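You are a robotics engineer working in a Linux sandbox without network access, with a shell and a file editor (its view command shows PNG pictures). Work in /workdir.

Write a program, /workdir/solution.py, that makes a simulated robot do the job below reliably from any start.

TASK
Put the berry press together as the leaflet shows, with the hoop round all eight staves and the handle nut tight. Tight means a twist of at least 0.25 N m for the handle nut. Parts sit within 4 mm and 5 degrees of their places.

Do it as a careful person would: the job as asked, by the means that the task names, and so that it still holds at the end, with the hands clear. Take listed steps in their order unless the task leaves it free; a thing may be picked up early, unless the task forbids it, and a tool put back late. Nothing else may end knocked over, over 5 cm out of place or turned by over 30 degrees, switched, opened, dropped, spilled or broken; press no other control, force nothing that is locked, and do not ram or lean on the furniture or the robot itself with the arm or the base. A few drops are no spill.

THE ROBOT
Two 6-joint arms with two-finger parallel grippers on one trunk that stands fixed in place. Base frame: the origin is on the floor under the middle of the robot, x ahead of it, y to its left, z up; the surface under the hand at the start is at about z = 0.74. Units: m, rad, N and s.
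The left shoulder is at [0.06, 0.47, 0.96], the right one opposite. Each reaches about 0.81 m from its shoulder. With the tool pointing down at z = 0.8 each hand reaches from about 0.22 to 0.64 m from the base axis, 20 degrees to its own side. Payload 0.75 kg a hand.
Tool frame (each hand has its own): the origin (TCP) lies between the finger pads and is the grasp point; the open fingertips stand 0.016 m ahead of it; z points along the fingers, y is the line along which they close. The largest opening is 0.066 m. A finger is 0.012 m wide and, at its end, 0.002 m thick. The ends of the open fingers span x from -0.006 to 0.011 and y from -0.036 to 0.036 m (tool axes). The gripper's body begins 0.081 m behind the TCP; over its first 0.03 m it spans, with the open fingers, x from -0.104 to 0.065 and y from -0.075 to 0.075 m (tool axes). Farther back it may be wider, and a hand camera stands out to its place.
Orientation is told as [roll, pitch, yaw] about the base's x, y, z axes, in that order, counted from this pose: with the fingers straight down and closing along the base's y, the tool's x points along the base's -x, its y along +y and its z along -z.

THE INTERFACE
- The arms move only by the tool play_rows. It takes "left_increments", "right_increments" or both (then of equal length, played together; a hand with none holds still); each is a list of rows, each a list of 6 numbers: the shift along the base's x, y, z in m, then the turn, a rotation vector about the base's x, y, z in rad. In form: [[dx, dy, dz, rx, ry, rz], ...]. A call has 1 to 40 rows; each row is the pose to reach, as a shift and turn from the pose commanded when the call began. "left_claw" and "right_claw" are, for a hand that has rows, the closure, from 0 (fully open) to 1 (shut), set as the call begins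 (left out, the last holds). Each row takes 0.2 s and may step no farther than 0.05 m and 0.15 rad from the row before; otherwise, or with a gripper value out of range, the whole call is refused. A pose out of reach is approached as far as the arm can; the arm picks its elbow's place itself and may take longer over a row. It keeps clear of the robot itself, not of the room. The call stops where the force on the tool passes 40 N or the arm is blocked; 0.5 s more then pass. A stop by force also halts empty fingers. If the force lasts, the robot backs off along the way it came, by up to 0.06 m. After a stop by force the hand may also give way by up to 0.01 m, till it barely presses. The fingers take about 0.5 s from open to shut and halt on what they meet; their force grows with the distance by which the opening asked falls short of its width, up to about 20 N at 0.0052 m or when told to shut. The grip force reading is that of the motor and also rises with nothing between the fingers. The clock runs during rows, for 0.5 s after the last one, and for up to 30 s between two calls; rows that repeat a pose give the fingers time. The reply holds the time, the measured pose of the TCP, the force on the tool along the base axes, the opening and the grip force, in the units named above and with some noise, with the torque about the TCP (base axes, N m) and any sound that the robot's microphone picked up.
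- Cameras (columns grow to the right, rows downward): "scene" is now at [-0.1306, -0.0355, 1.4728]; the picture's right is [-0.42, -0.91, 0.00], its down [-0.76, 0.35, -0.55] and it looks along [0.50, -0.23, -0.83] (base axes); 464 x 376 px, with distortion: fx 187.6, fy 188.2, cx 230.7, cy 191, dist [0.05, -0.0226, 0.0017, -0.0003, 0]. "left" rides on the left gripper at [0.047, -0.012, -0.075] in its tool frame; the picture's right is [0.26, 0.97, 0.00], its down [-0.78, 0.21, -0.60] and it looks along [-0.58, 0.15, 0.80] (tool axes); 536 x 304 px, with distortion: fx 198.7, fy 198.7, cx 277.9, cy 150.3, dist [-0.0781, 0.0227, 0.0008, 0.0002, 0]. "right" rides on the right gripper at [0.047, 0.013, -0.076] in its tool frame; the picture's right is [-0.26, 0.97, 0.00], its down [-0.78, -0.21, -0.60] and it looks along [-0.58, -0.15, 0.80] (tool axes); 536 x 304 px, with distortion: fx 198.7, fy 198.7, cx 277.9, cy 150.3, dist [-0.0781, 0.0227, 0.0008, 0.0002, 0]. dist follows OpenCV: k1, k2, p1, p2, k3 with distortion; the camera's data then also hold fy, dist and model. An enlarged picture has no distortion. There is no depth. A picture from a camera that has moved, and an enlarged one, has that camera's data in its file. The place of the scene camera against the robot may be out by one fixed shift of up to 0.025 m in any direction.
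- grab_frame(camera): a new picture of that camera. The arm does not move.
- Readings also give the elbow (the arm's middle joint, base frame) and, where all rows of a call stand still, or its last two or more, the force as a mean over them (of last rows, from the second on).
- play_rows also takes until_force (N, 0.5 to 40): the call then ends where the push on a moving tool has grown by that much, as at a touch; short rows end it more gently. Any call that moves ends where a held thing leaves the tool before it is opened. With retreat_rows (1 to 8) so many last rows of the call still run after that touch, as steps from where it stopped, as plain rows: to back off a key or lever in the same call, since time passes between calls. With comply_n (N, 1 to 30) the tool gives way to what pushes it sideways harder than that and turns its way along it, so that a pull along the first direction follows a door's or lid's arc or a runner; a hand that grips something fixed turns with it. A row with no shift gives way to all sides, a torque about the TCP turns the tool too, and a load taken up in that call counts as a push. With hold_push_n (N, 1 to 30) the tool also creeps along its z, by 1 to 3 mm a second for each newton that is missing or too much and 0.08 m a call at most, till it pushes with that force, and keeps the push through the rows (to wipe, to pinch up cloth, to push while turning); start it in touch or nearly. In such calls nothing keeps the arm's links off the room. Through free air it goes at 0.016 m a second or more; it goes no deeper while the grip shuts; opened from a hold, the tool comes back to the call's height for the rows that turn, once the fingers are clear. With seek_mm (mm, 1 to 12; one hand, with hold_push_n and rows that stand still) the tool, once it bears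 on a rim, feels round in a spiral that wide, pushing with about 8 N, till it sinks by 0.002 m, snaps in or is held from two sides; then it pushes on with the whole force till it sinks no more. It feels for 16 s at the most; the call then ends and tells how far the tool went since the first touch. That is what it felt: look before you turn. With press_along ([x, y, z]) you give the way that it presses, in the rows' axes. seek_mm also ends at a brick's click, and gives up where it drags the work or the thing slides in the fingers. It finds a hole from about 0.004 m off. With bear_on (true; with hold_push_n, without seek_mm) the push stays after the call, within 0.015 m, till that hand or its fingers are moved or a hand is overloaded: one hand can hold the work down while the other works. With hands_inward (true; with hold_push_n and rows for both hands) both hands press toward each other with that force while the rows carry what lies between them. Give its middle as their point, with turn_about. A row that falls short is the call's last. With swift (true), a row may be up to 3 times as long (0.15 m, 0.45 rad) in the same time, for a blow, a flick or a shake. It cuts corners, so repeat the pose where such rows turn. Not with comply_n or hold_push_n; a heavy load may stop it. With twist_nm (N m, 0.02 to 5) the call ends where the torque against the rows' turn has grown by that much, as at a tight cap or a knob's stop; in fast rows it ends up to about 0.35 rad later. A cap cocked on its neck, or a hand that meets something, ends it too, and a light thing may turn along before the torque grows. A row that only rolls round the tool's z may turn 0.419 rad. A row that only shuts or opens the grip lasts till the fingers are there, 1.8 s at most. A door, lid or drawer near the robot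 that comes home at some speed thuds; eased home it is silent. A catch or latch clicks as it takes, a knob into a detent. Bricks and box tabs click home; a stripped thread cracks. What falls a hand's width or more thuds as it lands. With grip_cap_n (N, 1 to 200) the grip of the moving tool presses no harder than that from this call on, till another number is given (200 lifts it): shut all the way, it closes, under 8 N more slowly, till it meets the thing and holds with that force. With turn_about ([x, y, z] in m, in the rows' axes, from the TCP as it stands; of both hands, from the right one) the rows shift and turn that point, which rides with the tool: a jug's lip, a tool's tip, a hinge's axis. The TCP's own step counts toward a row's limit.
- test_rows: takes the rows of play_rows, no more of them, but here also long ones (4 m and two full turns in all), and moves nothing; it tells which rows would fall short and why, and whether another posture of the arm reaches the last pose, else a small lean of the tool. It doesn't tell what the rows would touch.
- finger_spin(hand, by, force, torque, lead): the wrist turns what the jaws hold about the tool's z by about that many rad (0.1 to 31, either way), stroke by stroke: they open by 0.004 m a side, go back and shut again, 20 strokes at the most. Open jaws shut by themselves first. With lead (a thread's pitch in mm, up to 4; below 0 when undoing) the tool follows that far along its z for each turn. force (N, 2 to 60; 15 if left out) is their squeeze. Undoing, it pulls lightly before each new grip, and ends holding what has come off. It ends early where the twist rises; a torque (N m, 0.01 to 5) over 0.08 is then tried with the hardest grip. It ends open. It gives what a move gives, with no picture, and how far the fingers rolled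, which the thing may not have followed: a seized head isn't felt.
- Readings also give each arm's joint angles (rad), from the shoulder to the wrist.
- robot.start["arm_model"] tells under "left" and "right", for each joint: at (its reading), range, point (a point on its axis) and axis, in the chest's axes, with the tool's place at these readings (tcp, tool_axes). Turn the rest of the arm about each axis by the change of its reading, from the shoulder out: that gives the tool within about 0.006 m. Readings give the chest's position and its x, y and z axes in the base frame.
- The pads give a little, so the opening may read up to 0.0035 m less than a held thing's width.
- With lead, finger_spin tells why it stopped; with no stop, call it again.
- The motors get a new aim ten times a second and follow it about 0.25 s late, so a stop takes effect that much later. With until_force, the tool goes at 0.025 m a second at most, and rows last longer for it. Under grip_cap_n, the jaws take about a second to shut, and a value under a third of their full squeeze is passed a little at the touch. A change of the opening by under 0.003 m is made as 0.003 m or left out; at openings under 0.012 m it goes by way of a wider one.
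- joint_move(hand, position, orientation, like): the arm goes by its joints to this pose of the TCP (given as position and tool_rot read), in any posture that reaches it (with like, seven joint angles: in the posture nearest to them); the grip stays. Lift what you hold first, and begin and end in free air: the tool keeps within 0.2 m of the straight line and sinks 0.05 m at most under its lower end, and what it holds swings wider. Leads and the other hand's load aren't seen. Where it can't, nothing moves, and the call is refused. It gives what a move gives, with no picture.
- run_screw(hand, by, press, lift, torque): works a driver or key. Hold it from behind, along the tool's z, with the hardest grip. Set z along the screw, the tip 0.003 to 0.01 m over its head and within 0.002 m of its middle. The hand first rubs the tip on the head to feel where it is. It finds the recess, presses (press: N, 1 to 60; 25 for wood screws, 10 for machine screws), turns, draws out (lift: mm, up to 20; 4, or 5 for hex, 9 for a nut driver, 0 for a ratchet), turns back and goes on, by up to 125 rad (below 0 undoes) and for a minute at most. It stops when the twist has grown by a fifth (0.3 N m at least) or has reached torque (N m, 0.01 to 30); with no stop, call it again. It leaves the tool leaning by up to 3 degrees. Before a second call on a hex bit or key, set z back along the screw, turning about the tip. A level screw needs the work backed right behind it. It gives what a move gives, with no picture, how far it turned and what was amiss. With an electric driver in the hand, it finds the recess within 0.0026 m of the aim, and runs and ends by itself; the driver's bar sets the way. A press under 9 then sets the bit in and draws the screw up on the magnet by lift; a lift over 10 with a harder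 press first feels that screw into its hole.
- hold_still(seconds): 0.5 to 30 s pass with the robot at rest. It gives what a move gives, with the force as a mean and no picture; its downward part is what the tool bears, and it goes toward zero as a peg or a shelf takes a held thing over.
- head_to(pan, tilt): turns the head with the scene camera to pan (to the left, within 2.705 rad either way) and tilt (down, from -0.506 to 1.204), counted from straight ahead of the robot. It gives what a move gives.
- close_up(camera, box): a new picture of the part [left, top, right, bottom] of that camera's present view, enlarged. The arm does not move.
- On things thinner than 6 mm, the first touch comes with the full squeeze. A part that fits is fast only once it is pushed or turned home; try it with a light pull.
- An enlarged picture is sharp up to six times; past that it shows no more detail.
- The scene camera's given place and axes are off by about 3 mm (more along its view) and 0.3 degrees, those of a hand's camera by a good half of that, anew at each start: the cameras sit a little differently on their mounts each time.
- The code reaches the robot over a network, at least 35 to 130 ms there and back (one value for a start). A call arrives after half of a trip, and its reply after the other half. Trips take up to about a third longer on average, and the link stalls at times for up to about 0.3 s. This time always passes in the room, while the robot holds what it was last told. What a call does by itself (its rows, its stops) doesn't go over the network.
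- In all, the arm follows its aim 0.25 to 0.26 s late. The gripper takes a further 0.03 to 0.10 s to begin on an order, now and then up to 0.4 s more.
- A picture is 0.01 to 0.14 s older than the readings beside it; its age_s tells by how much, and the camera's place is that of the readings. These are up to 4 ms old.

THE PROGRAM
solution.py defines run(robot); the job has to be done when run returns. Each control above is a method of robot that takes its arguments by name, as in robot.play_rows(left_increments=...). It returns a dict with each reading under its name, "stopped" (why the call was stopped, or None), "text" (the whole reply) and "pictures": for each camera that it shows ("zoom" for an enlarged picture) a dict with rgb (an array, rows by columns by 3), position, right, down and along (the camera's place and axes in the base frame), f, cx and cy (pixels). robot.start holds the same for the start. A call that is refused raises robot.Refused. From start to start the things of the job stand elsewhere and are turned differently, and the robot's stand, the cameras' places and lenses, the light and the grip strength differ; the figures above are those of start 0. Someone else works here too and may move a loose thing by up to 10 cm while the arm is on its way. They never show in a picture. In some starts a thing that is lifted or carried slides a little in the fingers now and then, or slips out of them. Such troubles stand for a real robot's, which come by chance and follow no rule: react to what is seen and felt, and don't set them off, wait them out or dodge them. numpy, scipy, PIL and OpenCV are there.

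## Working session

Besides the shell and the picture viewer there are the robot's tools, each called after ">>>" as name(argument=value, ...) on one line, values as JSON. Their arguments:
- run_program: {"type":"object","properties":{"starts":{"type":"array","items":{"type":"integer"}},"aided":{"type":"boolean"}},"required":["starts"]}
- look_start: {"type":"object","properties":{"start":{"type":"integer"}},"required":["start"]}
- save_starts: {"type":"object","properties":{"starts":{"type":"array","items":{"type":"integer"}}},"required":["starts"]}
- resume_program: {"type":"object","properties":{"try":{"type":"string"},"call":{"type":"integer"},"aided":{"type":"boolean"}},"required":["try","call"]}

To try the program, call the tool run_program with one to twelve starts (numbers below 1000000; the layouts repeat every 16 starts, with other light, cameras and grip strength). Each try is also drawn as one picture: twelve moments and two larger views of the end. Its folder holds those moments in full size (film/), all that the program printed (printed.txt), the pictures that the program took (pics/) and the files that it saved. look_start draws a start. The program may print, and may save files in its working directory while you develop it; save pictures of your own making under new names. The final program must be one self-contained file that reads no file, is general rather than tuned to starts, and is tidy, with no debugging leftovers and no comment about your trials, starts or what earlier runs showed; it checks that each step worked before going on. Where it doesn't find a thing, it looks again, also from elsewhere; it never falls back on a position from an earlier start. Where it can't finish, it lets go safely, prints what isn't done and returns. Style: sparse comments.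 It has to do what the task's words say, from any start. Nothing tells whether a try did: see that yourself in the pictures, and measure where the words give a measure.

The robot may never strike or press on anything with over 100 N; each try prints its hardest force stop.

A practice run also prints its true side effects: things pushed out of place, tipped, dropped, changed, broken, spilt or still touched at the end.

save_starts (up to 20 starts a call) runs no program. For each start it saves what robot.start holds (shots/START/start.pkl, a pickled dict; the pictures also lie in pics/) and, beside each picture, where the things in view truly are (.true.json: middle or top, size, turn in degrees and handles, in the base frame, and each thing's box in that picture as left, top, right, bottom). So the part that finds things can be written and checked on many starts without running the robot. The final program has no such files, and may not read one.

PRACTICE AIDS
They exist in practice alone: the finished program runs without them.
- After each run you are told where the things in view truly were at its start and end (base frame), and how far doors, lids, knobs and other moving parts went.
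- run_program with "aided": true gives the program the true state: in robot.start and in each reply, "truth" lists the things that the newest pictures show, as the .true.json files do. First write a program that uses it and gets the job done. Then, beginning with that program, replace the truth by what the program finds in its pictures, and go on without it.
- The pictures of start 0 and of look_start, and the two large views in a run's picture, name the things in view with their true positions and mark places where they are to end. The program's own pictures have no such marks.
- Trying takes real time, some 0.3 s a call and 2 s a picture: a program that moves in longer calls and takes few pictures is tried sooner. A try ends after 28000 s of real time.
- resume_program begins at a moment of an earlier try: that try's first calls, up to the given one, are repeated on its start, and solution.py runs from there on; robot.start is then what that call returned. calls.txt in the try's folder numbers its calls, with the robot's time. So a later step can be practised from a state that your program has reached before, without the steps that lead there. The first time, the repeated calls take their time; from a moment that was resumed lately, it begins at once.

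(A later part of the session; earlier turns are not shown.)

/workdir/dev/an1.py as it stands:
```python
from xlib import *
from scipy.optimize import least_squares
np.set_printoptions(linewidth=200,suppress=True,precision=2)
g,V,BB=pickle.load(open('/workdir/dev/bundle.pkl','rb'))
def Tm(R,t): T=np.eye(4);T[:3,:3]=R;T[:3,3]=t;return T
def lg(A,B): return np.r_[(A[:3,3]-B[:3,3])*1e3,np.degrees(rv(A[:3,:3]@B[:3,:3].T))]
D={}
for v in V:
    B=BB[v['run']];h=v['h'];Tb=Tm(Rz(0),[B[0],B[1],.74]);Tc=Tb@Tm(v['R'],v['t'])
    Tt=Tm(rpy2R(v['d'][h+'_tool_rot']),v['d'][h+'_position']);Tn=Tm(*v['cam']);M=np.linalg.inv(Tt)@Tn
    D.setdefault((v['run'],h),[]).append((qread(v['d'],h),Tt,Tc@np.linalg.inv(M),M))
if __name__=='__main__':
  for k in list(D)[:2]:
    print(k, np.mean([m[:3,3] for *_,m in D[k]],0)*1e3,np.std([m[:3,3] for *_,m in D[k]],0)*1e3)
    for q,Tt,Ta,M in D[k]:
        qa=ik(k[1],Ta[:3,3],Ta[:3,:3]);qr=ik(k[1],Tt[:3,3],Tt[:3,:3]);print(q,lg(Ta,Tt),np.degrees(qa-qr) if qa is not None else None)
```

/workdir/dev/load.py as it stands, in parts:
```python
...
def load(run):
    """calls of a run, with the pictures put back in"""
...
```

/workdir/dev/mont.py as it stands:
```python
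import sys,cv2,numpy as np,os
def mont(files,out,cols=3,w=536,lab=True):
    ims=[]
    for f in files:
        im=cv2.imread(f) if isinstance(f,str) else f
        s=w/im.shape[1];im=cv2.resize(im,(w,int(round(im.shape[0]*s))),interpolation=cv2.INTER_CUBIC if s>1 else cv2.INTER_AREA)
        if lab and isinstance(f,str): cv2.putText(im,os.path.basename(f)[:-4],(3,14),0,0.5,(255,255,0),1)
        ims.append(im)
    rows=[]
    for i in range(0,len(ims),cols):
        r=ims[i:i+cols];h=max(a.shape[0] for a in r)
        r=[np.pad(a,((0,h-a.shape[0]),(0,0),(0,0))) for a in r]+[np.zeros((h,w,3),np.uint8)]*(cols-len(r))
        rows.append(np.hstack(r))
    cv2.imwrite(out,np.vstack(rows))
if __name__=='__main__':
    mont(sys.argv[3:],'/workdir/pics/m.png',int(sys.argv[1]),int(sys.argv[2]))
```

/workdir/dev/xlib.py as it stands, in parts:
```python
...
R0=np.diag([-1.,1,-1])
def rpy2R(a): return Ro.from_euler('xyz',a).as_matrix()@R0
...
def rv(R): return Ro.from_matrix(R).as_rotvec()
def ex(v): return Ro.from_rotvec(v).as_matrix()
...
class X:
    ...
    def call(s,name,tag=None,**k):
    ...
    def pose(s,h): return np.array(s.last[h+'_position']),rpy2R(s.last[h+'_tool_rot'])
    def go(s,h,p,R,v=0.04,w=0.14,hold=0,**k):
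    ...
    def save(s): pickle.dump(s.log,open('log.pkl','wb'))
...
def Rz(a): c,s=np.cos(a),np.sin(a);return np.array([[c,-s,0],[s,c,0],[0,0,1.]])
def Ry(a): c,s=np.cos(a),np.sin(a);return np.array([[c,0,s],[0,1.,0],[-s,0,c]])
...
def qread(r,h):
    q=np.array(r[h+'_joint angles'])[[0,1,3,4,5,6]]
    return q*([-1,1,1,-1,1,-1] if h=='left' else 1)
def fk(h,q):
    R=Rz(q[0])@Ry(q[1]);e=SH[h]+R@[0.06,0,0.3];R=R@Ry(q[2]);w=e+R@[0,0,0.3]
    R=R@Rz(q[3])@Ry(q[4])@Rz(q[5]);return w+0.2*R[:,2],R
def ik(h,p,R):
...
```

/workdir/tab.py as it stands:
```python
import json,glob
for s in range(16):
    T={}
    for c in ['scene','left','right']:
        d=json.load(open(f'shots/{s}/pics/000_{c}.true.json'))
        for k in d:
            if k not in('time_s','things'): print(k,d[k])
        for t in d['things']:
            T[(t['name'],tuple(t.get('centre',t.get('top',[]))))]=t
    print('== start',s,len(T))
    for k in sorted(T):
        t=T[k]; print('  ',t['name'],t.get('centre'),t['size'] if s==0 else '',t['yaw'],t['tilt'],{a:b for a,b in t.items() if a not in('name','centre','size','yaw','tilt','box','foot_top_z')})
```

```bash
cd /workdir; cat dev/an2.py | head -80; cat dev/e4.py; cat dev/e2.py; python3 tab.py 2>/dev/null | head -70
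```

```text
from an1 import *
def chain(h,q):
    A=[];P=[];R=np.eye(3);p=SH[h].copy()
    A.append(R[:,2]);P.append(p);R=Rz(q[0]);A.append(R[:,1]);P.append(p);R=R@Ry(q[1]);p=p+R@[.06,0,.3]
    A.append(R[:,1]);P.append(p);R=R@Ry(q[2]);p=p+R@[0,0,.3];A.append(R[:,2]);P.append(p);R=R@Rz(q[3]);A.append(R[:,1]);P.append(p);R=R@Ry(q[4]);A.append(R[:,2]);P.append(p);R=R@Rz(q[5])
    return np.array(A),np.array(P),R,p+.2*R[:,2]
def torq(h,q):
    A,P,R,t=chain(h,q)
    ms=[(.79,P[1]+(P[2]-P[1])*.7,2),(.32,P[2]+(P[3]-P[2])*.35,3),(.41,P[2]+(P[3]-P[2])*.83,4),(.12,P[3]+.047*R[:,2],5),(.65,P[3]+R@[-.012,0,.075],6)]
    return np.array([sum(np.cross(c-P[j],[0,0,-9.81*m])@A[j] for m,c,n in ms if n>j) for j in range(6)])
Mm={k:Tm(Ro.from_matrix([m[:3,:3] for *_,m in D[k]]).mean().as_matrix(),np.median([m[:3,3] for *_,m in D[k]],0)) for k in D}
DD={}
for k in D:
    DD[k]=[]
    for i,(q,Tt,Ta,M) in enumerate(D[k]):
        Tr=Tt@M@np.linalg.inv(Mm[k]);Ta=Ta@M@np.linalg.inv(Mm[k])
        if q[2]>0.56: q=ik(k[1],Tr[:3,3],Tr[:3,:3])
        DD[k].append((q,Tr,Ta,torq(k[1],q)))
groups=dict(off=6,world=3,wrot=3,tool=3,trot=3,comp=6,gain=6,sin=12)
def model(h,q,Tr,tau,P):
    dq=np.radians(P['off']+P['comp']*tau+P['gain']*q+P['sin'][:6]*np.sin(q)+P['sin'][6:]*np.cos(q))
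    p0,R0_=fk(h,q);p,R=fk(h,q+dq);T=Tm(R,p)@np.linalg.inv(Tm(R0_,p0))@Tr
    c=np.array([.45,-.1,.75]);Q=ex(np.radians(P['wrot']))
    return Tm(Q,c-Q@c+P['world']*1e-3)@T@Tm(ex(np.radians(P['trot'])),P['tool']*1e-3)
def run(use,show=False):
  print('==',use)
  for k in DD:
    def unp(x):
        P={a:np.zeros(n) for a,n in groups.items()};i=0
        for a in use: P[a]=x[i:i+groups[a]];i+=groups[a]
        return P
    f=lambda x:np.array([lg(Ta,model(k[1],q,Tr,tau,unp(x))) for q,Tr,Ta,tau in DD[k]])
    n=sum(groups[a] for a in use)
    x=least_squares(lambda x:np.r_[(f(x)*[1,1,1,5,5,5]).ravel(),x*np.concatenate([np.full(groups[a],dict(world=.02,tool=.2,wrot=1,trot=.3).get(a,.1)) for a in use])],np.zeros(n),loss='soft_l1').x
    r=f(x);print(k[0][-6:],k[1],'rms',np.sqrt((r**2).mean(0)),'med',np.median(np.abs(r),0));print('    ',{a:np.round(unp(x)[a],2).tolist() for a in use})
    if show: print(np.c_[[d[0] for d in DD[k]],r])
if __name__=='__main__':
  run(['off','world']);run(['off','world','comp']);run(['off','world','comp','tool','trot','wrot'])
def run(robot):
    x=X(robot)
    for h,s in(('left',1),('right',-1)):
        x.go(h,[0.30,0.47*s,1.15],R0)
    x.call('head_to',pan=0.0,tilt=0.8)
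    def jm(h,p,R):
        try:
            x.call('joint_move',hand=h,position=[float(a) for a in p],orientation=[float(a) for a in R2rpy(R)]);x.cmd[h]=(np.array(p),R)
        except robot.Refused as e: print('refused',e)
    def still(h,**k): x.go(h,*x.cmd[h],hold=2,**k)
    for h,s in(('left',1),('right',-1)):
        x.go(h,[0.6,0.4*s,1.2],Ry(-1.1)@R0)
        for c in(0,0.25,0.5,0.75,0.88,1):
            still(h,claw=c);f=x.call('grab_frame',camera=h,tag='finger')['pictures'][h]
            x.call('close_up',camera=h,box=[140,40,400,190],tag='fingerzoom')
        x.go(h,[0.30,0.47*s,1.15],R0,claw=0)
    h='left'
    for rpy,c in(([-1.4,0,0],0),([-1.4,0,0],1),([-1.4,0.8,0],1),([-1.4,-0.8,0],1),([-1.4,-0.8,0],0),([-1.4,-2.3,0],0),([-1.4,2.3,0],0)):
        R=rpy2R(rpy);p=np.array([0.25,-0.05,1.15])
        if pathok(h,x.cmd[h],(p,R)): x.go(h,p,R)
        else: jm(h,p,R)
        still(h,claw=c)
        f=x.call('grab_frame',camera='scene')['pictures']['scene'];pm,Rm=x.pose(h)
        x.zoom('scene',f,pm-0.08*Rm[:,2],62,tag='grip')
    jm('left',[0.3,0.47,1.15],R0)
    T={t['name']:np.array(t['centre']) for t in robot.start['truth']}
    for name,half,h in(('iron hoop',150,'right'),('oak pressing disc',80,'right'),('thrust head',55,'right'),('brass ring',45,'right'),('handle nut',75,'right')):
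        B=T[name];az=np.arctan2(*(B-SH[h])[1::-1]);n=0
        for tilt,da,dist in((0.0,0,.2),(0.5,0,.24),(0.8,0.4,.28),(0.8,-0.4,.28),(0.3,0.6,.22)):
            R=Rz(az+da)@Ry(-tilt)@R0;p=B-R@(CAMP[h]+dist*np.array([-.3,-.08,.95]))
            if not okq(ik(h,p,R)) or n>=2 or p[2]<0.8: continue
            n+=1
            up=lambda p:np.r_[p[:2],1.0]
            x.go(h,up(x.cmd[h][0]),x.cmd[h][1]);x.go(h,up(p),R);x.go(h,p,R);still(h)
            f=x.call('grab_frame',camera=h)['pictures'][h];x.zoom(h,f,B,half,tag=name)
    x.save()
def run(robot):
    x=X(robot)
    for h,s in(('left',1),('right',-1)):
        x.go(h,[0.30,0.47*s,1.15],R0)
    x.call('head_to',pan=-0.2,tilt=0.92)
    f=x.call('grab_frame',camera='scene')['pictures']['scene']
    for P in ([0.45,0.3,0.78],[0.45,-0.15,0.78],[0.45,-0.6,0.78]):
        x.zoom('scene',f,P,72)
    for xx in (0.36,0.62):
        for yy in (0.38,0.12,-0.14,-0.42,-0.72):
            x.zoom('scene',f,[xx,yy,0.78],37)
    im=f['rgb'].astype(float)
    m=(im[...,0]>1.8*im[...,1])&(im[...,0]>1.8*im[...,2])&(im[...,0]>35)
    u=project(f,[[0.3,0.25,0.75],[0.65,0.25,0.75],[0.65,-0.45,0.75],[0.3,-0.45,0.75]])
    mm=np.zeros(m.shape,np.uint8);cv2.fillConvexPoly(mm,u.astype(np.int32),1)
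    d=cv2.GaussianBlur((m&(mm>0)).astype(np.float32),(0,0),9)
    v,u=np.unravel_index(d.argmax(),d.shape);v-=10
    x.call('close_up',tag='base',camera='scene',box=[int(u-37),int(v-31),int(u+37),int(v+31)])
    x.save()
== start 0 16
   basket stave [0.31, 0.073, 0.79] [0.012, 0.037, 0.1] -122.0 0 {}
   basket stave [0.316, -0.258, 0.79] [0.012, 0.037, 0.1] 93.0 0 {}
   basket stave [0.367, -0.216, 0.79] [0.012, 0.037, 0.1] 101.0 0 {}
   basket stave [0.384, -0.082, 0.79] [0.012, 0.037, 0.1] 66.0 0 {}
   basket stave [0.398, 0.206, 0.79] [0.012, 0.037, 0.1] -57.0 0 {}
   basket stave [0.434, -0.156, 0.79] [0.012, 0.037, 0.1] -141.0 0 {}
   basket stave [0.46, 0.167, 0.746] [0.012, 0.037, 0.1] 84.0 90 {}
   basket stave [0.58, 0.19, 0.746] [0.012, 0.037, 0.1] -92.0 90 {}
   brass ring [0.326, -0.641, 0.744] [0.032, 0.032, 0.008] -78.0 0 {}
   handle nut [0.678, -0.306, 0.752] [0.094, 0.034, 0.024] 5.0 0 {}
   iron hoop [0.453, -0.484, 0.748] [0.192, 0.136, 0.016] -24.0 0 {}
   oak pressing disc [0.537, -0.711, 0.754] [0.096, 0.096, 0.028] -31.0 0 {}
   screw sleeve [0.392, 0.131, 0.775] [0.034, 0.034, 0.07] 34.0 0 {}
   spacer block [0.509, 0.193, 0.749] [0.054, 0.054, 0.018] 159.0 0 {}
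   spacer block [0.551, -0.181, 0.749] [0.054, 0.054, 0.018] 78.0 0 {}
   thrust head [0.379, -0.777, 0.748] [0.056, 0.056, 0.016] 82.0 0 {}
== start 1 16
   basket stave [0.254, -0.075, 0.79]  109.0 0 {}
   basket stave [0.309, -0.182, 0.79]  -87.0 0 {}
   basket stave [0.314, -0.071, 0.79]  -35.0 0 {}
   basket stave [0.317, 0.042, 0.79]  66.0 0 {}
   basket stave [0.468, -0.011, 0.79]  -23.0 0 {}
   basket stave [0.515, -0.057, 0.79]  77.0 0 {}
   basket stave [0.602, -0.146, 0.79]  -49.0 0 {}
   basket stave [0.656, -0.104, 0.79]  -78.0 0 {}
   brass ring [0.362, -0.481, 0.744]  -69.0 0 {}
   handle nut [0.312, -0.25, 0.752]  -142.0 0 {}
   iron hoop [0.521, -0.504, 0.748]  -106.0 0 {}
   oak pressing disc [0.3, -0.365, 0.754]  83.0 0 {}
   screw sleeve [0.392, 0.027, 0.775]  28.0 0 {}
   spacer block [0.355, 0.227, 0.749]  18.0 0 {}
   spacer block [0.483, 0.356, 0.749]  106.0 0 {}
   thrust head [0.274, -0.505, 0.748]  -170.0 0 {}
== start 2 16
   basket stave [0.29, 0.211, 0.79]  109.0 0 {}
   basket stave [0.313, 0.012, 0.79]  -156.0 0 {}
   basket stave [0.372, 0.114, 0.79]  160.0 0 {}
   basket stave [0.383, 0.039, 0.79]  -19.0 0 {}
   basket stave [0.388, 0.199, 0.79]  160.0 0 {}
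   basket stave [0.42, -0.032, 0.79]  -155.0 0 {}
   basket stave [0.559, 0.304, 0.79]  -107.0 0 {}
   basket stave [0.626, 0.082, 0.79]  -69.0 0 {}
   brass ring [0.272, -0.527, 0.744]  -62.0 0 {}
   handle nut [0.295, 0.092, 0.752]  165.0 0 {}
   iron hoop [0.542, -0.448, 0.748]  -90.0 0 {}
   oak pressing disc [0.311, -0.348, 0.754]  42.0 0 {}
   screw sleeve [0.301, -0.112, 0.775]  132.0 0 {}
   spacer block [0.288, 0.354, 0.749]  100.0 0 {}
   spacer block [0.553, -0.072, 0.749]  51.0 0 {}
   thrust head [0.556, -0.273, 0.748]  -87.0 0 {}
== start 3 16
   basket stave [0.274, -0.201, 0.79]  -27.0 0 {}
   basket stave [0.319, -0.415, 0.79]  138.0 0 {}
   basket stave [0.479, -0.227, 0.79]  -53.0 0 {}
   basket stave [0.543, -0.191, 0.79]  135.0 0 {}
   basket stave [0.546, 0.113, 0.79]  -14.0 0 {}
   basket stave [0.562, -0.299, 0.79]  50.0 0 {}
   basket stave [0.607, 0.035, 0.79]  -37.0 0 {}
   basket stave [0.667, -0.124, 0.79]  76.0 0 {}
   brass ring [0.329, -0.707, 0.744]  -98.0 0 {}
   handle nut [0.271, -0.307, 0.752]  -108.0 0 {}
   iron hoop [0.501, -0.565, 0.748]  89.0 0 {}
   oak pressing disc [0.322, -0.537, 0.754]  133.0 0 {}
   screw sleeve [0.424, -0.201, 0.775]  167.0 0 {}
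   spacer block [0.334, 0.095, 0.749]  5.0 0 {}
   spacer block [0.382, -0.046, 0.749]  -96.0 0 {}
   thrust head [0.278, -0.855, 0.748]  -178.0 0 {}
== start 4 16
   basket stave [0.347, 0.279, 0.79]  -88.0 0 {}
```

View /workdir/start0/pics/000_scene.png

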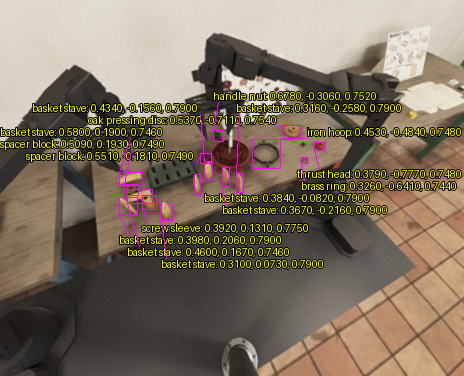

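```bash
cd /workdir; ls runs/005_start0/pics runs/003_start2/pics runs/004_start2/pics| tr '\n' ' '; python3 dev/mont.py 3 620 runs/005_start0/pics/00[2-4]_zoom.png runs/006_start10/pics/00[2-4]_zoom.png
```

```text
runs/003_start2/pics: 000_left.json 000_left.png 000_right.json 000_right.png 000_scene.json 000_scene.png 001_zoom.json 001_zoom.png 002_zoom.json 002_zoom.png 003_zoom.json 003_zoom.png 004_zoom.json 004_zoom.png 005_zoom.json 005_zoom.png 006_zoom.json 006_zoom.png 007_zoom.json 007_zoom.png 008_zoom.json 008_zoom.png  runs/004_start2/pics: 000_left.json 000_left.png 000_right.json 000_right.png 000_scene.json 000_scene.png 002_left.json 002_left.png 003_zoom.json 003_zoom.png 005_left.json 005_left.png 006_zoom.json 006_zoom.png 009_left.json 009_left.png 010_zoom.json 010_zoom.png 012_left.json 012_left.png 013_zoom.json 013_zoom.png 015_right.json 015_right.png 016_zoom.json 016_zoom.png 019_right.json 019_right.png 020_zoom.json 020_zoom.png 022_right.json 022_right.png 023_zoom.json 023_zoom.png 024_scene.json 024_scene.png 025_zoom.json 025_zoom.png 026_zoom.json 026_zoom.png  runs/005_start0/pics: 000_left.json 000_left.png 000_right.json 000_right.png 000_scene.json 000_scene.png 005_scene.json 005_scene.png 006_zoom.json 006_zoom.png 007_zoom.json 007_zoom.png 008_zoom.json 008_zoom.png 009_zoom.json 009_zoom.png 010_zoom.json 010_zoom.png 011_zoom.json 011_zoom.png 012_zoom.json 012_zoom.png 013_zoom.json 013_zoom.png 014_zoom.json 014_zoom.png 015_zoom.json 015_zoom.png 016_zoom.json 016_zoom.png 017_zoom.json 017_zoom.png 018_zoom.json 018_zoom.png 019_zoom.json 019_zoom.png [ WARN:0@0.010] global loadsave.cpp:275 findDecoder imread_('runs/005_start0/pics/00[2-4]_zoom.png'): can't open/read file: check file path/integrity
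Traceback (most recent call last):
  File "/workdir/dev/mont.py", line 16, in <module>
    mont(sys.argv[3:],'/workdir/pics/m.png',int(sys.argv[1]),int(sys.argv[2]))
    ~~~~^^^^^^^^^^^^^^^^^^^^^^^^^^^^^^^^^^^^^^^^^^^^^^^^^^^^^^^^^^^^^^^^^^^^^^
  File "/workdir/dev/mont.py", line 6, in mont
    s=w/im.shape[1];im=cv2.resize(im,(w,int(round(im.shape[0]*s))),interpolation=cv2.INTER_CUBIC if s>1 else cv2.INTER_AREA)
        ^^^^^^^^
AttributeError: 'NoneType' object has no attribute 'shape'
```

View /workdir/pics/m.png

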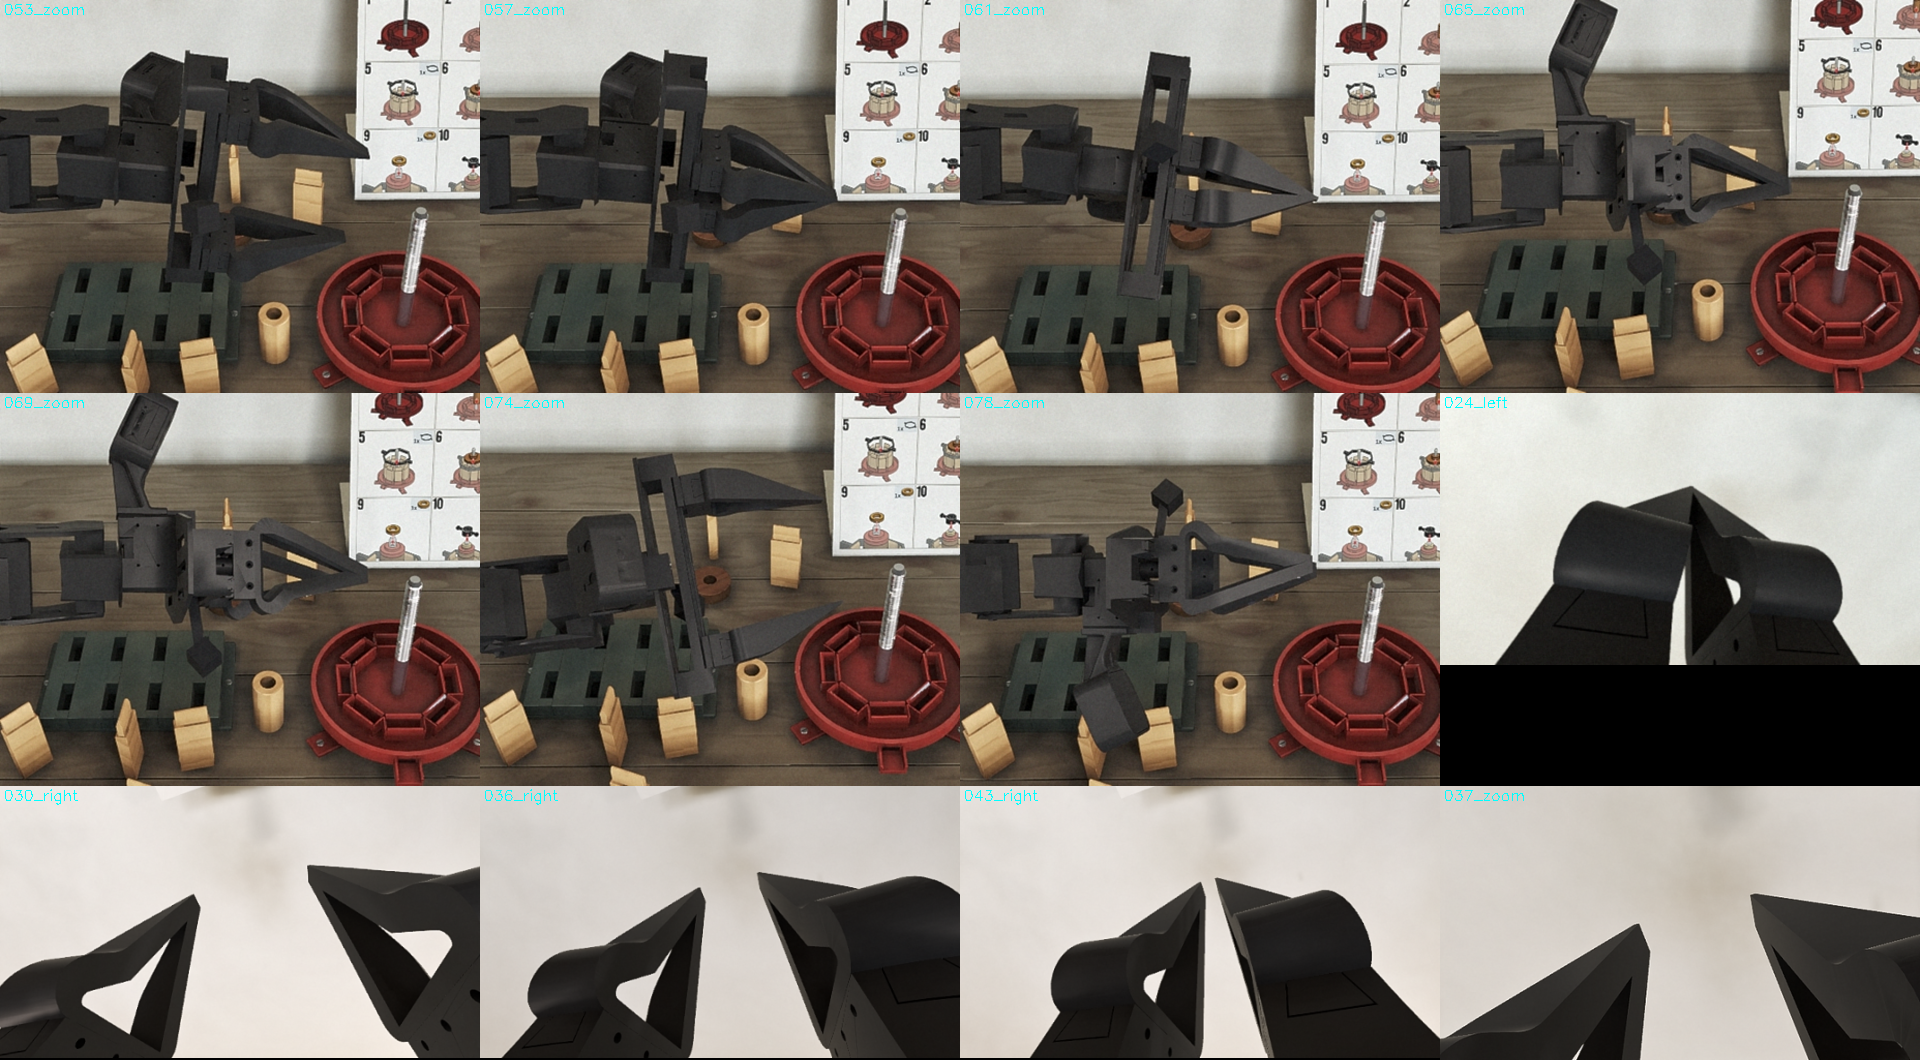

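```bash
cd /workdir; python3 dev/mont.py 3 620 runs/005_start0/pics/00[6-8]_zoom.png runs/006_start10/pics/00[6-8]_zoom.png
```

```text
(no output)
```

View /workdir/pics/m.png

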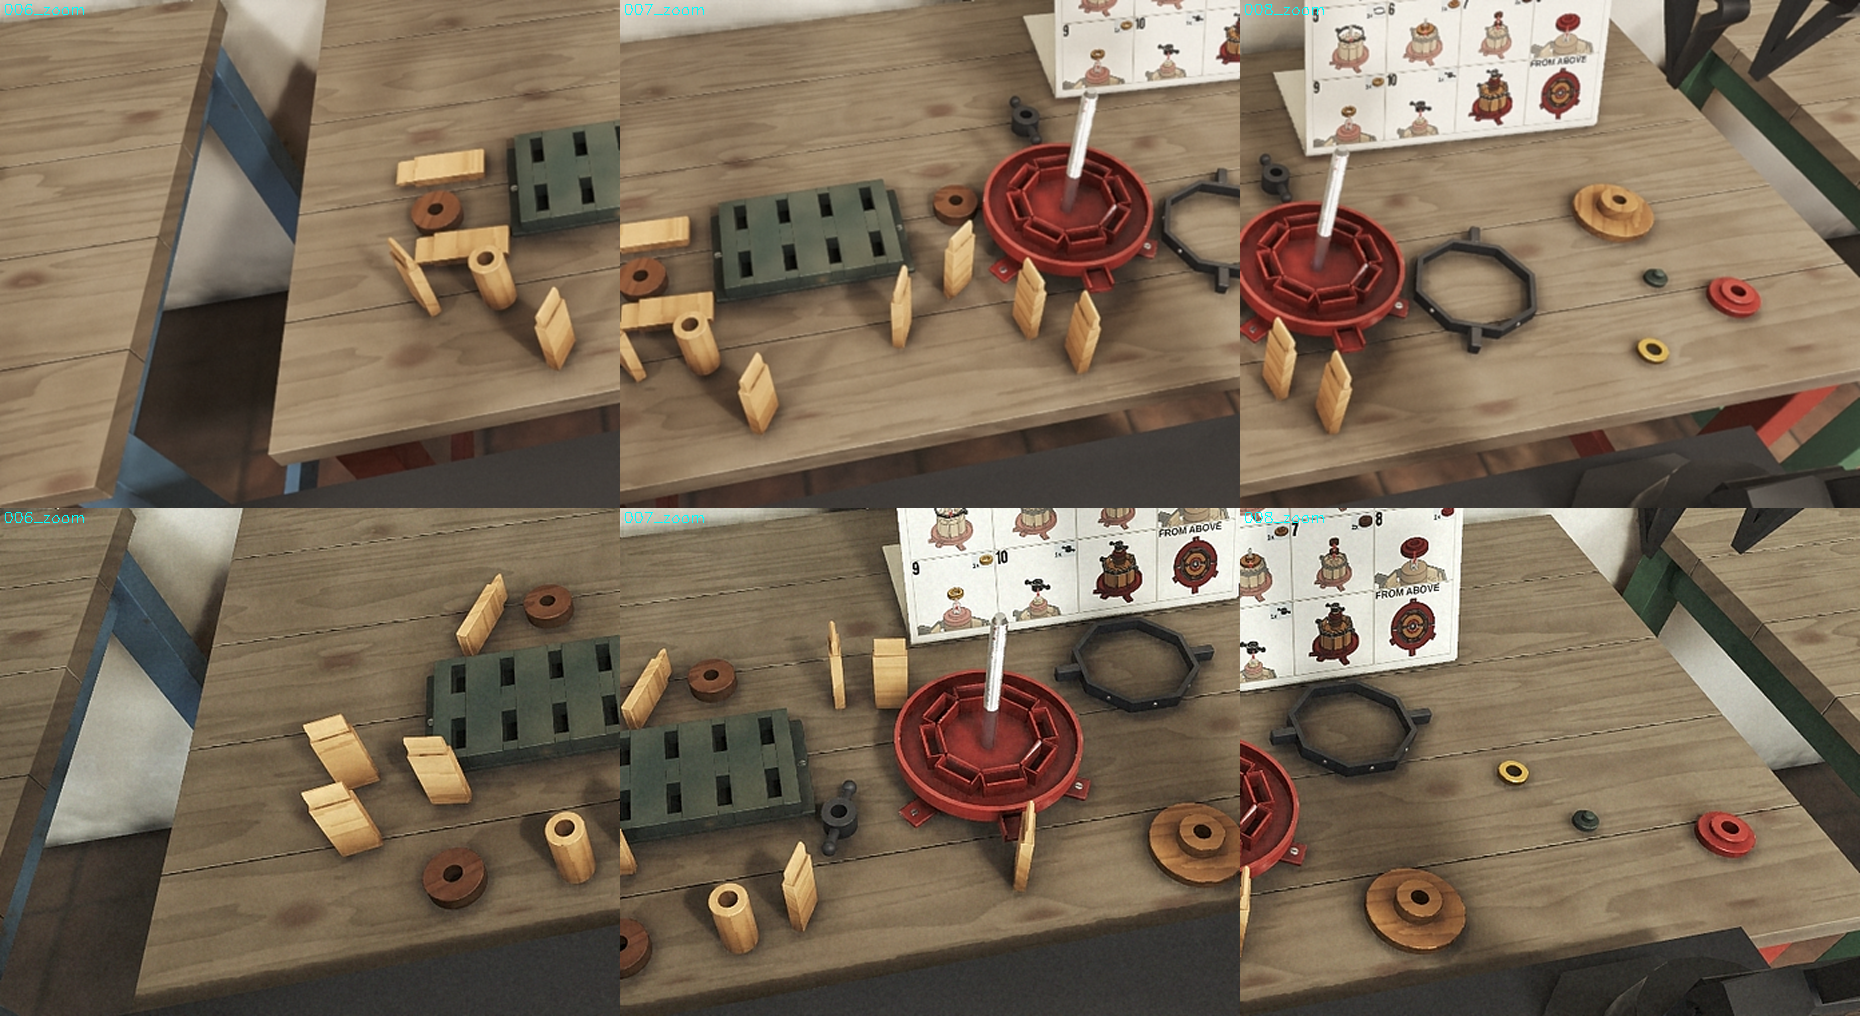

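```bash
cd /workdir/dev; cat e3.py; cat > an4.py <<'E'
import pickle,numpy as np
from xlib import *
np.set_printoptions(precision=2,suppress=True,linewidth=200)
for run in('007_start8','007_start4'):
  L=pickle.load(open('../runs/%s/log.pkl'%run,'rb'))
  for h in('left','right'):
    prev=None;D=[]
    for d in L:
        if d['name']=='play_rows' and h+'_increments' in d['args']:
            p,R=d['cmd'][h];qc=ik(h,p,R);qr=ik(h,np.array(d[h+'_position']),rpy2R(d[h+'_tool_rot']))
            if qc is None or qr is None: prev=None;continue
            rows=np.array(d['args'][h+'_increments'])
            last=rows[-1];j=len(rows)-1
            while j>=0 and np.allclose(rows[j],last): j-=1
            b=rows[j] if j>=0 else np.zeros(6)
            qb=ik(h,p-last[:3]+b[:3],ex(b[3:])@ex(last[3:]).T@R)
            if qb is not None and np.abs(last).max()>0: D.append((qc-qb,qc-qr,qc))
    dq=np.array([a for a,b,c in D]);e=np.array([b for a,b,c in D])*1e3
    print(run,h,len(D))
    for j in range(6):
        up=dq[:,j]>0.01;dn=dq[:,j]<-0.01
        print('  j',j+1,'up',np.percentile(e[up,j],[10,50,90]),'down',np.percentile(e[dn,j],[10,50,90]))
print(L[5]['text'])
E
python3 an4.py
```

```text
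def run(robot):
    x=X(robot);rng=np.random.default_rng(1)
    import builtins
    for h,s in(('left',1),('right',-1)):
        x.go(h,[0.30,0.47*s,1.15],R0)
    x.call('head_to',pan=-0.2,tilt=0.92)
    f=x.call('grab_frame',camera='scene')['pictures']['scene']
    im=f['rgb'].astype(float)
    m=(im[...,0]>1.8*im[...,1])&(im[...,0]>1.8*im[...,2])&(im[...,0]>35)
    u=project(f,[[0.3,0.25,0.75],[0.65,0.25,0.75],[0.65,-0.45,0.75],[0.3,-0.45,0.75]])
    mm=np.zeros(m.shape,np.uint8);cv2.fillConvexPoly(mm,u.astype(np.int32),1)
    d=cv2.GaussianBlur((m&(mm>0)).astype(np.float32),(0,0),9)
    v,u=np.unravel_index(d.argmax(),d.shape)
    ray=f['along']+f['right']*(u-f['cx'])/f['f']+f['down']*(v-f['cy'])/f['fy']
    B=f['position']+ray*(0.775-f['position'][2])/ray[2]
    x.call('close_up',tag='base',camera='scene',box=[int(u-37),int(v-41),int(u+37),int(v+21)])
    for h in('right','left'):
        n=0
        for it in range(40000):
            az=np.arctan2(*(B-SH[h])[1::-1])
            R=Rz(az+rng.uniform(-1.2,1.2))@Ry(-rng.uniform(-0.2,1.1))@R0@Rz(rng.uniform(-2.4,2.4))
            dirn=np.array([-0.33+rng.uniform(-.12,.12),-0.08*(1 if h=='right' else -1)+rng.uniform(-.1,.1),0.94])
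            p=B+[0,0,0.03]-R@(CAMP[h]+rng.uniform(0.27,0.4)*dirn)
            if p[2]<1.0 or p[2]>1.12 or (p+R@[-0.104,0,-0.09])[2]<1.0 or p[0]>0.56: continue
            if not pathok(h,x.cmd[h],(p,R)): continue
            x.go(h,p,R)
            f=x.call('grab_frame',camera=h)['pictures'][h]
            x.zoom(h,f,B+[0,0,0.04],170,tag=h)
            n+=1
            if n>=22: break
        # repeatability
        p,R=x.cmd[h]
        for d in([.02,0,0,0,0,0],[-.02,0,0,0,0,0],[0,.02,0,0,0,0],[0,-.02,0,0,0,0],[0,0,.02,0,0,0],[0,0,-.02,0,0,0],[0,0,0,0,0,.2],[0,0,0,0,0,-.2]):
            d=np.array(d);x.go(h,p+d[:3],ex(d[3:])@R);x.go(h,p,R,v=0.01)
            f=x.call('grab_frame',camera=h)['pictures'][h]
            x.zoom(h,f,B+[0,0,0.04],170,tag=h)
        home=(np.array([0.3,SH[h][1],1.15]),R0)
        x.call('joint_move',hand=h,position=list(home[0]),orientation=[0,0,0]);x.cmd[h]=home
        for ax in range(3):
            for k in list(range(1,9))+list(range(7,-9,-1))+[0]:
                if h=='right': x.go(h,home[0]+np.eye(3)[ax]*k*0.001,R0)
    x.save()
007_start8 left 39
  j 1 up [-8.27 -2.88  3.67] down [-12.94  -9.14   6.02]
  j 2 up [-28.99  -5.93  12.81] down [-41.42 -34.02 -16.28]
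  j 3 up [-7.14 20.34 39.7 ] down [-26.12   9.91  37.71]
  j 4 up [-17.41  22.37  30.61] down [-25.06   9.36  18.47]
  j 5 up [-39.42 -20.62  12.54] down [-55.48 -35.18   2.78]
  j 6 up [-9.37 -0.79 14.93] down [-18.97 -14.2    7.41]
007_start8 right 111
  j 1 up [-1.63  6.64 18.89] down [-1.98  5.38  9.34]
  j 2 up [-5.5   3.77 37.09] down [-8.36 10.71 16.91]
  j 3 up [-56.76 -25.71  20.8 ] down [-67.63 -17.13  14.67]
  j 4 up [-15.03  -9.39  -0.52] down [-28.52 -12.26  11.72]
  j 5 up [-38.01  -1.9   30.65] down [-65.25  11.83  26.89]
  j 6 up [ 2.    5.86 20.94] down [-12.46  -1.64   9.46]
007_start4 left 39
  j 1 up [-6.09 -0.5   3.15] down [-10.86  -7.3    2.92]
  j 2 up [-14.02   3.6   13.71] down [-13.12  -9.53  -6.5 ]
  j 3 up [-9.48 -5.99  6.98] down [-26.89 -10.42  15.4 ]
  j 4 up [-20.79   8.11  28.1 ] down [-17.42   9.    16.61]
  j 5 up [-28.04  -8.13  10.05] down [-14.08  -1.28   9.3 ]
  j 6 up [-6.82 -0.86 13.57] down [-15.85 -12.74   3.85]
007_start4 right 114
  j 1 up [-2.01 13.28 16.21] down [-5.94  3.25 10.87]
  j 2 up [-20.    -9.27  13.77] down [-41.58 -39.74  -0.44]
  j 3 up [-12.39  53.54  59.26] down [-30.49  23.68  42.85]
  j 4 up [-20.06  -9.56  36.09] down [-30.42 -23.66   3.42]
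  j 5 up [-58.39 -41.97   1.87] down [-71.11 -61.98   2.26]
  j 6 up [-3.5  13.97 30.91] down [-8.55  3.43 19.37]
clock: 9.4
left_position: [0.2998, 0.4695, 1.1507]
left_tool_rot: [-0.014, 0.007, -0.002]
left_contact_force: [0.1, -0.9, -2.6]
left_torque: [0.02, -0.07, 0.13]
left_finger_gap: 0.0659
left_gripper_force: 0.0
left_joint angles: [-0.009, -0.344, 0.0, 1.618, 0.014, 1.876, -0.007]
left_elbow: [0.0149, 0.47, 1.2621]
right_position: [0.4658, -0.1941, 1.0023]
right_tool_rot: [0.122, -0.31, 1.346]
right_contact_force: [-12.1, -6.8, -4.5]
right_torque: [-0.11, -0.1, -0.12]
right_finger_gap: 0.0659
right_gripper_force: 0.1
right_joint angles: [0.469, 0.384, 0.0, 1.269, 0.321, 1.393, -0.939]
right_elbow: [0.21, -0.3939, 1.2158]
right joints allow a turn about the tool's z of: [4.014, -2.094]
chest position: [0.0, -0.0, 0.9603]
chest axes: [[1.0, 0.0, 0.0], [0.0, 1.0, 0.0], [0.0, 0.0, 1.0]]
head pan, tilt: [-0.202, 0.918]
```

```bash
cd /workdir/dev; cat > an5.py <<'E'
import pickle,numpy as np
from xlib import *
np.set_printoptions(precision=1,suppress=True,linewidth=200)
for run,h in(('007_start4','right'),('007_start8','left')):
    L=pickle.load(open('../runs/%s/log.pkl'%run,'rb'));n=0
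    for d in L:
        if d['name']=='play_rows' and h+'_increments' in d['args']:
            p,R=d['cmd'][h];pr=np.array(d[h+'_position']);Rr=rpy2R(d[h+'_tool_rot'])
            n+=1
            if n<(46 if h=='right' else 24): print(len(d['args'][h+'_increments']),(pr-p)*1e3,rv(Rr@R.T)*1e3,np.round(qread(d,h),2),d['stopped'],[l for l in d['text'].split('\n') if not l.startswith(('left','right','chest','head','clock'))])
E
python3 an5.py
```

```text
12 [-0.8 -1.3  1.6] [19.  19.  -5.2] [-0.  -0.3  1.6  0.   1.9 -0. ] None []
11 [-0.9 -7.4  0.1] [-3.7 40.6 -6.5] [ 0.5  0.4  1.3  0.3  1.4 -0.9] None []
19 [-1.8 -7.1 -2.6] [-25.2  -7.5  -2.7] [ 1.2  0.5  1.2 -0.6  1.2  2.6] None []
19 [-4.6 -1.6  1.3] [ 5.9 41.   0.8] [ 0.4  0.3  1.2  0.4  1.6 -0.9] None []
4 [-0.6 -3.5  1.4] [-13.9  44.4  -8.2] [ 0.7  0.9  0.3  0.   2.  -1.1] None []
7 [ 1.8 -2.7 -5.3] [-9.6 38.6  5.4] [ 0.9  0.7  0.5 -0.   1.9 -0.1] None []
7 [ 0.5 -4.6  2.6] [ 7.  12.9 -9.3] [ 0.2  0.6  1.1  0.8  1.6 -0.4] None []
10 [-2.9 -3.5  2.2] [-1.8 46.6  2.1] [ 1.   0.4  1.  -0.2  1.6 -0.4] None []
11 [-5.1 -1.9  0.8] [-38.   33.9 -11.3] [ 0.9  0.5  1.1 -0.1  1.2 -2. ] None []
8 [ 0.  -7.  -0.9] [-20.1  41.8   2.5] [ 0.9  0.6  0.9 -0.2  1.6 -0.9] None []
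11 [-0.7 -2.  -9.8] [-54.   39.1  -5.9] [ 0.6  0.2  1.4  0.3  1.1 -2.9] None []
5 [-2.9 -3.   5.1] [-34.7  17.6  13.5] [ 0.2  0.3  1.5  0.7  1.1 -2.9] None []
19 [-0.4 -7.1 -0.3] [ 5.4 14.7 -4.2] [0.6 0.4 1.1 0.4 1.5 0.3] None []
11 [-1.1 -3.4 -2.9] [-27.  -11.9   7.3] [ 1.2  0.6  0.8 -0.5  1.4  2.4] None []
11 [-3.1  2.2 -8.5] [-6.2 12.7 11.8] [ 1.2  0.5  1.  -0.3  1.5  0.9] None []
3 [-2.5 -5.4 -1.4] [ 2.9 -1.1 -5.2] [0.9 0.5 0.9 0.  1.6 0.8] None []
11 [-2.  -1.4 -5.8] [-14.6  46.    7.8] [ 0.6  0.3  1.4  0.2  1.2 -1.1] None []
14 [ 0.6 -4.6  1.7] [ 2.5 -1.2 -0.8] [ 0.6 -0.1  2.1  0.7  0.8  0.3] None []
5 [-1.9 -6.1 -1.9] [-6.5 -3.4  8.2] [ 1.   0.6  0.7 -0.1  1.6  1.5] None []
3 [-1.9 -3.2 -1.5] [ 0.9  4.3 -3. ] [ 1.2  0.6  0.8 -0.3  1.5  1.4] None []
4 [ 1.5 -3.6 -5.3] [-6.8  7.4 -6.4] [0.8 0.3 1.5 0.3 1.1 0.7] None []
6 [-2.8 -4.3  0.7] [ 6.  25.8 -9. ] [0.7 0.4 1.2 0.2 1.4 0. ] None []
11 [ 1.7 -0.6 -4.9] [-23.4  50.5 -12.8] [ 0.9  0.3  1.1 -0.3  1.4 -1.1] None []
1 [-3.6 -3.5  0.5] [-22.6  39.8  -2.4] [ 0.9  0.3  1.1 -0.3  1.4 -1.2] None []
3 [ 2.3 -0.5 -5.3] [-29.8  47.1  -4. ] [ 0.9  0.3  1.1 -0.3  1.4 -1.1] None []
1 [ 1.1  1.1 -3.5] [-27.7  47.1   0.2] [ 1.   0.3  1.2 -0.3  1.4 -1.1] None []
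3 [-3.5 -1.1  0.6] [-22.7  39.7   1.6] [ 1.   0.3  1.1 -0.3  1.4 -1.1] None []
1 [-0.2 -5.3 -0.5] [-24.   42.4  -0.8] [ 1.   0.3  1.1 -0.3  1.5 -1.1] None []
3 [-1.6  2.4 -4.8] [-28.6  44.4   0.5] [ 1.   0.3  1.1 -0.3  1.4 -1.1] None []
1 [-1.7  2.2 -4. ] [-27.6  45.   -3.5] [ 0.9  0.2  1.2 -0.3  1.4 -1.1] None []
3 [-1.7 -5.5  0.3] [-24.   42.4  -2.8] [ 0.9  0.3  1.1 -0.3  1.4 -1.1] None []
1 [-0.5 -5.1  0.4] [-20.7  40.8  -9.3] [ 0.9  0.3  1.1 -0.3  1.5 -1.1] None []
3 [ 0.8 -1.8 -0.7] [-24.   42.4  -2.8] [ 0.9  0.3  1.1 -0.3  1.4 -1.1] None []
1 [ 1.2 -1.3 -5. ] [-30.8  48.9  -2.3] [ 0.9  0.3  1.2 -0.3  1.4 -1.1] None []
3 [ 0.1 -3.7 -4.7] [-28.8  45.5  -8.7] [ 0.9  0.3  1.1 -0.3  1.4 -1.1] None []
2 [-1.  2. -4.] [-32.8  41.1  -4.4] [ 0.9  0.3  1.2 -0.2  1.4 -1.3] None []
2 [-0.7 -5.4  0.6] [-21.4  41.5   0.5] [ 0.9  0.3  1.1 -0.3  1.4 -1.1] None []
2 [ 0.  -5.3  1.5] [-19.7  43.9   0.2] [ 1.   0.3  1.1 -0.3  1.5 -0.9] None []
2 [-1.5  1.9 -4. ] [-32.6  47.9  -0.4] [ 1.   0.3  1.1 -0.3  1.4 -1.1] None []
1 [ 1.6  0.9 -3.8] [-2.1 10.  11. ] [ 0.  -0.3  1.6 -0.   1.9 -0. ] None []
1 [ 0.6  0.9 -3.9] [-2.1 10.  11. ] [ 0.  -0.3  1.6 -0.   1.9 -0. ] None []
1 [-0.2  0.9 -3.9] [-2.  9. 11.] [ 0.  -0.3  1.6 -0.   1.9 -0. ] None []
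1 [-0.9  0.7 -4.1] [-2.  9.  9.] [ 0.  -0.3  1.6 -0.   1.9 -0. ] None []
1 [-1.5  0.5 -4.6] [-2. 10.  9.] [ 0.  -0.3  1.6 -0.   1.9 -0. ] None []
1 [-1.7  0.8 -5.3] [-2.1 14.   9. ] [ 0.  -0.3  1.6 -0.   1.9 -0. ] None []
9 [-2.4 -1.6  2.7] [-17.    9.    0.1] [ 0.  -0.3  1.6 -0.   1.9  0. ] None []
14 [-6.   2.2 -5. ] [ 4.8  5.5 -5.9] [-1.2  0.7  0.7  0.2  1.4 -1. ] None []
8 [-1.6  4.6 -3.5] [ 4.9 29.4  8.6] [-0.7  0.7  0.8 -0.4  1.6  0.4] None []
14 [ 2.6  0.1 -9.7] [22.2  2.1  7.9] [-0.9  0.2  1.5 -0.4  0.8 -1.5] None []
11 [-2.2  0.2 -3.7] [-3.5 35.7 10.5] [-0.4  0.6  1.  -0.8  1.6  0.4] None []
11 [  1.6   2.4 -10.3] [26.6 44.7 -1. ] [-0.8  0.8  0.5 -0.3  1.6  1.3] None []
22 [-1.3  1.  -5.7] [22.3 -8.5  4.9] [-1.2  0.5  0.9  0.2  1.1 -2.2] None []
2 [ 0.1  2.1 -5.3] [ 17.5 -11.4  19.4] [-1.1  0.6  0.8  0.   1.2 -1.9] None []
16 [  1.4   1.  -15.8] [23.4 39.4  1.3] [-1.1  0.7  0.8  0.2  1.3  0.2] None []
6 [-2.2  2.5 -4.5] [25.  34.   5.9] [-0.9  0.8  0.5 -0.   1.6  1.2] None []
16 [  3.6  -1.8 -15.1] [18.1  6.8 -0.8] [-1.1  0.6  0.7 -0.1  1.4 -1.1] None []
5 [ -2.1  -3.7 -10.9] [10.9 22.  -1.2] [-1.   0.3  1.4 -0.1  1.  -0.4] None []
16 [ 0.6  1.6 -4.1] [23.4 29.2 13. ] [-1.6  0.4  1.4  1.   1.4  0.7] None []
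17 [-3.3 -0.4 -7.4] [ 19.3   5.  -14.5] [-1.3  0.2  1.7  0.4  0.8 -1.1] None []
19 [-3.5  2.3 -4. ] [38.5 33.1  0.2] [-0.9  0.2  1.6  0.1  0.6  2.1] None []
19 [-1.1  0.5 -6. ] [ 6.2  8.6 -8.9] [-1.   0.3  1.4 -0.2  1.1 -0.5] None []
19 [ -1.8  -1.1 -10.3] [49.1 33.6  6.1] [-1.1  0.5  0.9  0.2  1.3  2. ] None []
3 [ 0.7  3.5 -4.5] [47.6 28.9  6. ] [-0.8  0.6  0.9 -0.2  1.2  2.4] None []
17 [ -1.3  -1.1 -14.3] [ 14.4  26.3 -13.2] [-0.8  0.5  1.  -0.4  1.4  0.1] None []
6 [-5.1  3.  -3.5] [  5.8  27.3 -22.1] [-1.5  0.4  1.4  0.7  1.2 -0.6] None []
10 [-1.1  2.7 -8.2] [11.3  9.9  5.1] [-0.8  0.3  1.3 -0.3  1.1 -0.7] None []
6 [-2.5  0.1 -3.6] [-2.2 27.9  4.6] [-0.8  0.6  0.7 -0.3  1.7  0.1] None []
7 [  1.7  -0.2 -12.6] [22.5 46.6 -0.6] [-0.9  0.5  0.8 -0.   1.5  0.8] None []
```

```bash
cd /workdir/dev; cat > e5.py <<'E'
def run(robot):
    x=X(robot);h='right'
    x.go('left',[0.30,0.47,1.15],R0)
    for n,(p,R) in enumerate((([0.42,-0.25,1.0],R0),([0.52,-0.12,1.0],Rz(0.6)@Ry(-0.6)@R0@Rz(0.8)))):
        x.go(h,p,R,hold=2);q0=ik(h,np.array(p),R)
        for j in range(6):
            a=[.004,.005,.007,.008,.008,.008][j]
            for k in [1,2,3,4,5,4,3,2,1,0,-1,-2,-3,-4,-5,-4,-3,-2,-1,0]:
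                q=q0.copy();q[j]+=a*k;x.go(h,*fk(h,q));x.log[-1]['tag']=(n,j,k)
        x.call('hold_still',seconds=5,tag='still')
    x.go(h,[0.3,-0.2,1.0],R0,claw=1)
    x.go('left',[0.30,0.47,1.15],R0)
    x.go(h,[0.30,-0.62,0.9],R0);x.go(h,[0.30,-0.62,0.78],R0)
    for k in ({'until_force':5},{'until_force':12},{}):
        r=x.go(h,[0.30,-0.62,0.735],R0,v=0.005,**k)
        print([l for l in r['text'].split('\n') if not l.startswith(('left','chest','head','right_j','right_el'))])
        for d in(0,0.01,0.01):
            r=x.call('play_rows',right_increments=[[0,0,d,0,0,0]]*2);print(d,r['right_position'],r['right_contact_force'])
        x.cmd[h]=x.pose(h);x.go(h,[0.30,-0.62,0.78],R0)
    x.save()
E
cat xlib.py e5.py > ../solution.py; cd ..; python3 tab.py | awk '/start 8 /,/start 9 /' | grep -v stave
```

```text
== start 8 16
   brass ring [0.303, -0.541, 0.744]  -55.0 0 {}
   handle nut [0.283, -0.045, 0.752]  97.0 0 {}
   iron hoop [0.521, -0.384, 0.748]  -122.0 0 {}
   oak pressing disc [0.341, -0.371, 0.754]  -172.0 0 {}
   screw sleeve [0.43, -0.005, 0.775]  3.0 0 {}
   spacer block [0.286, 0.217, 0.749]  175.0 0 {}
   spacer block [0.622, 0.051, 0.749]  -55.0 0 {}
   thrust head [0.509, -0.62, 0.748]  -142.0 0 {}
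== start 9 16
```

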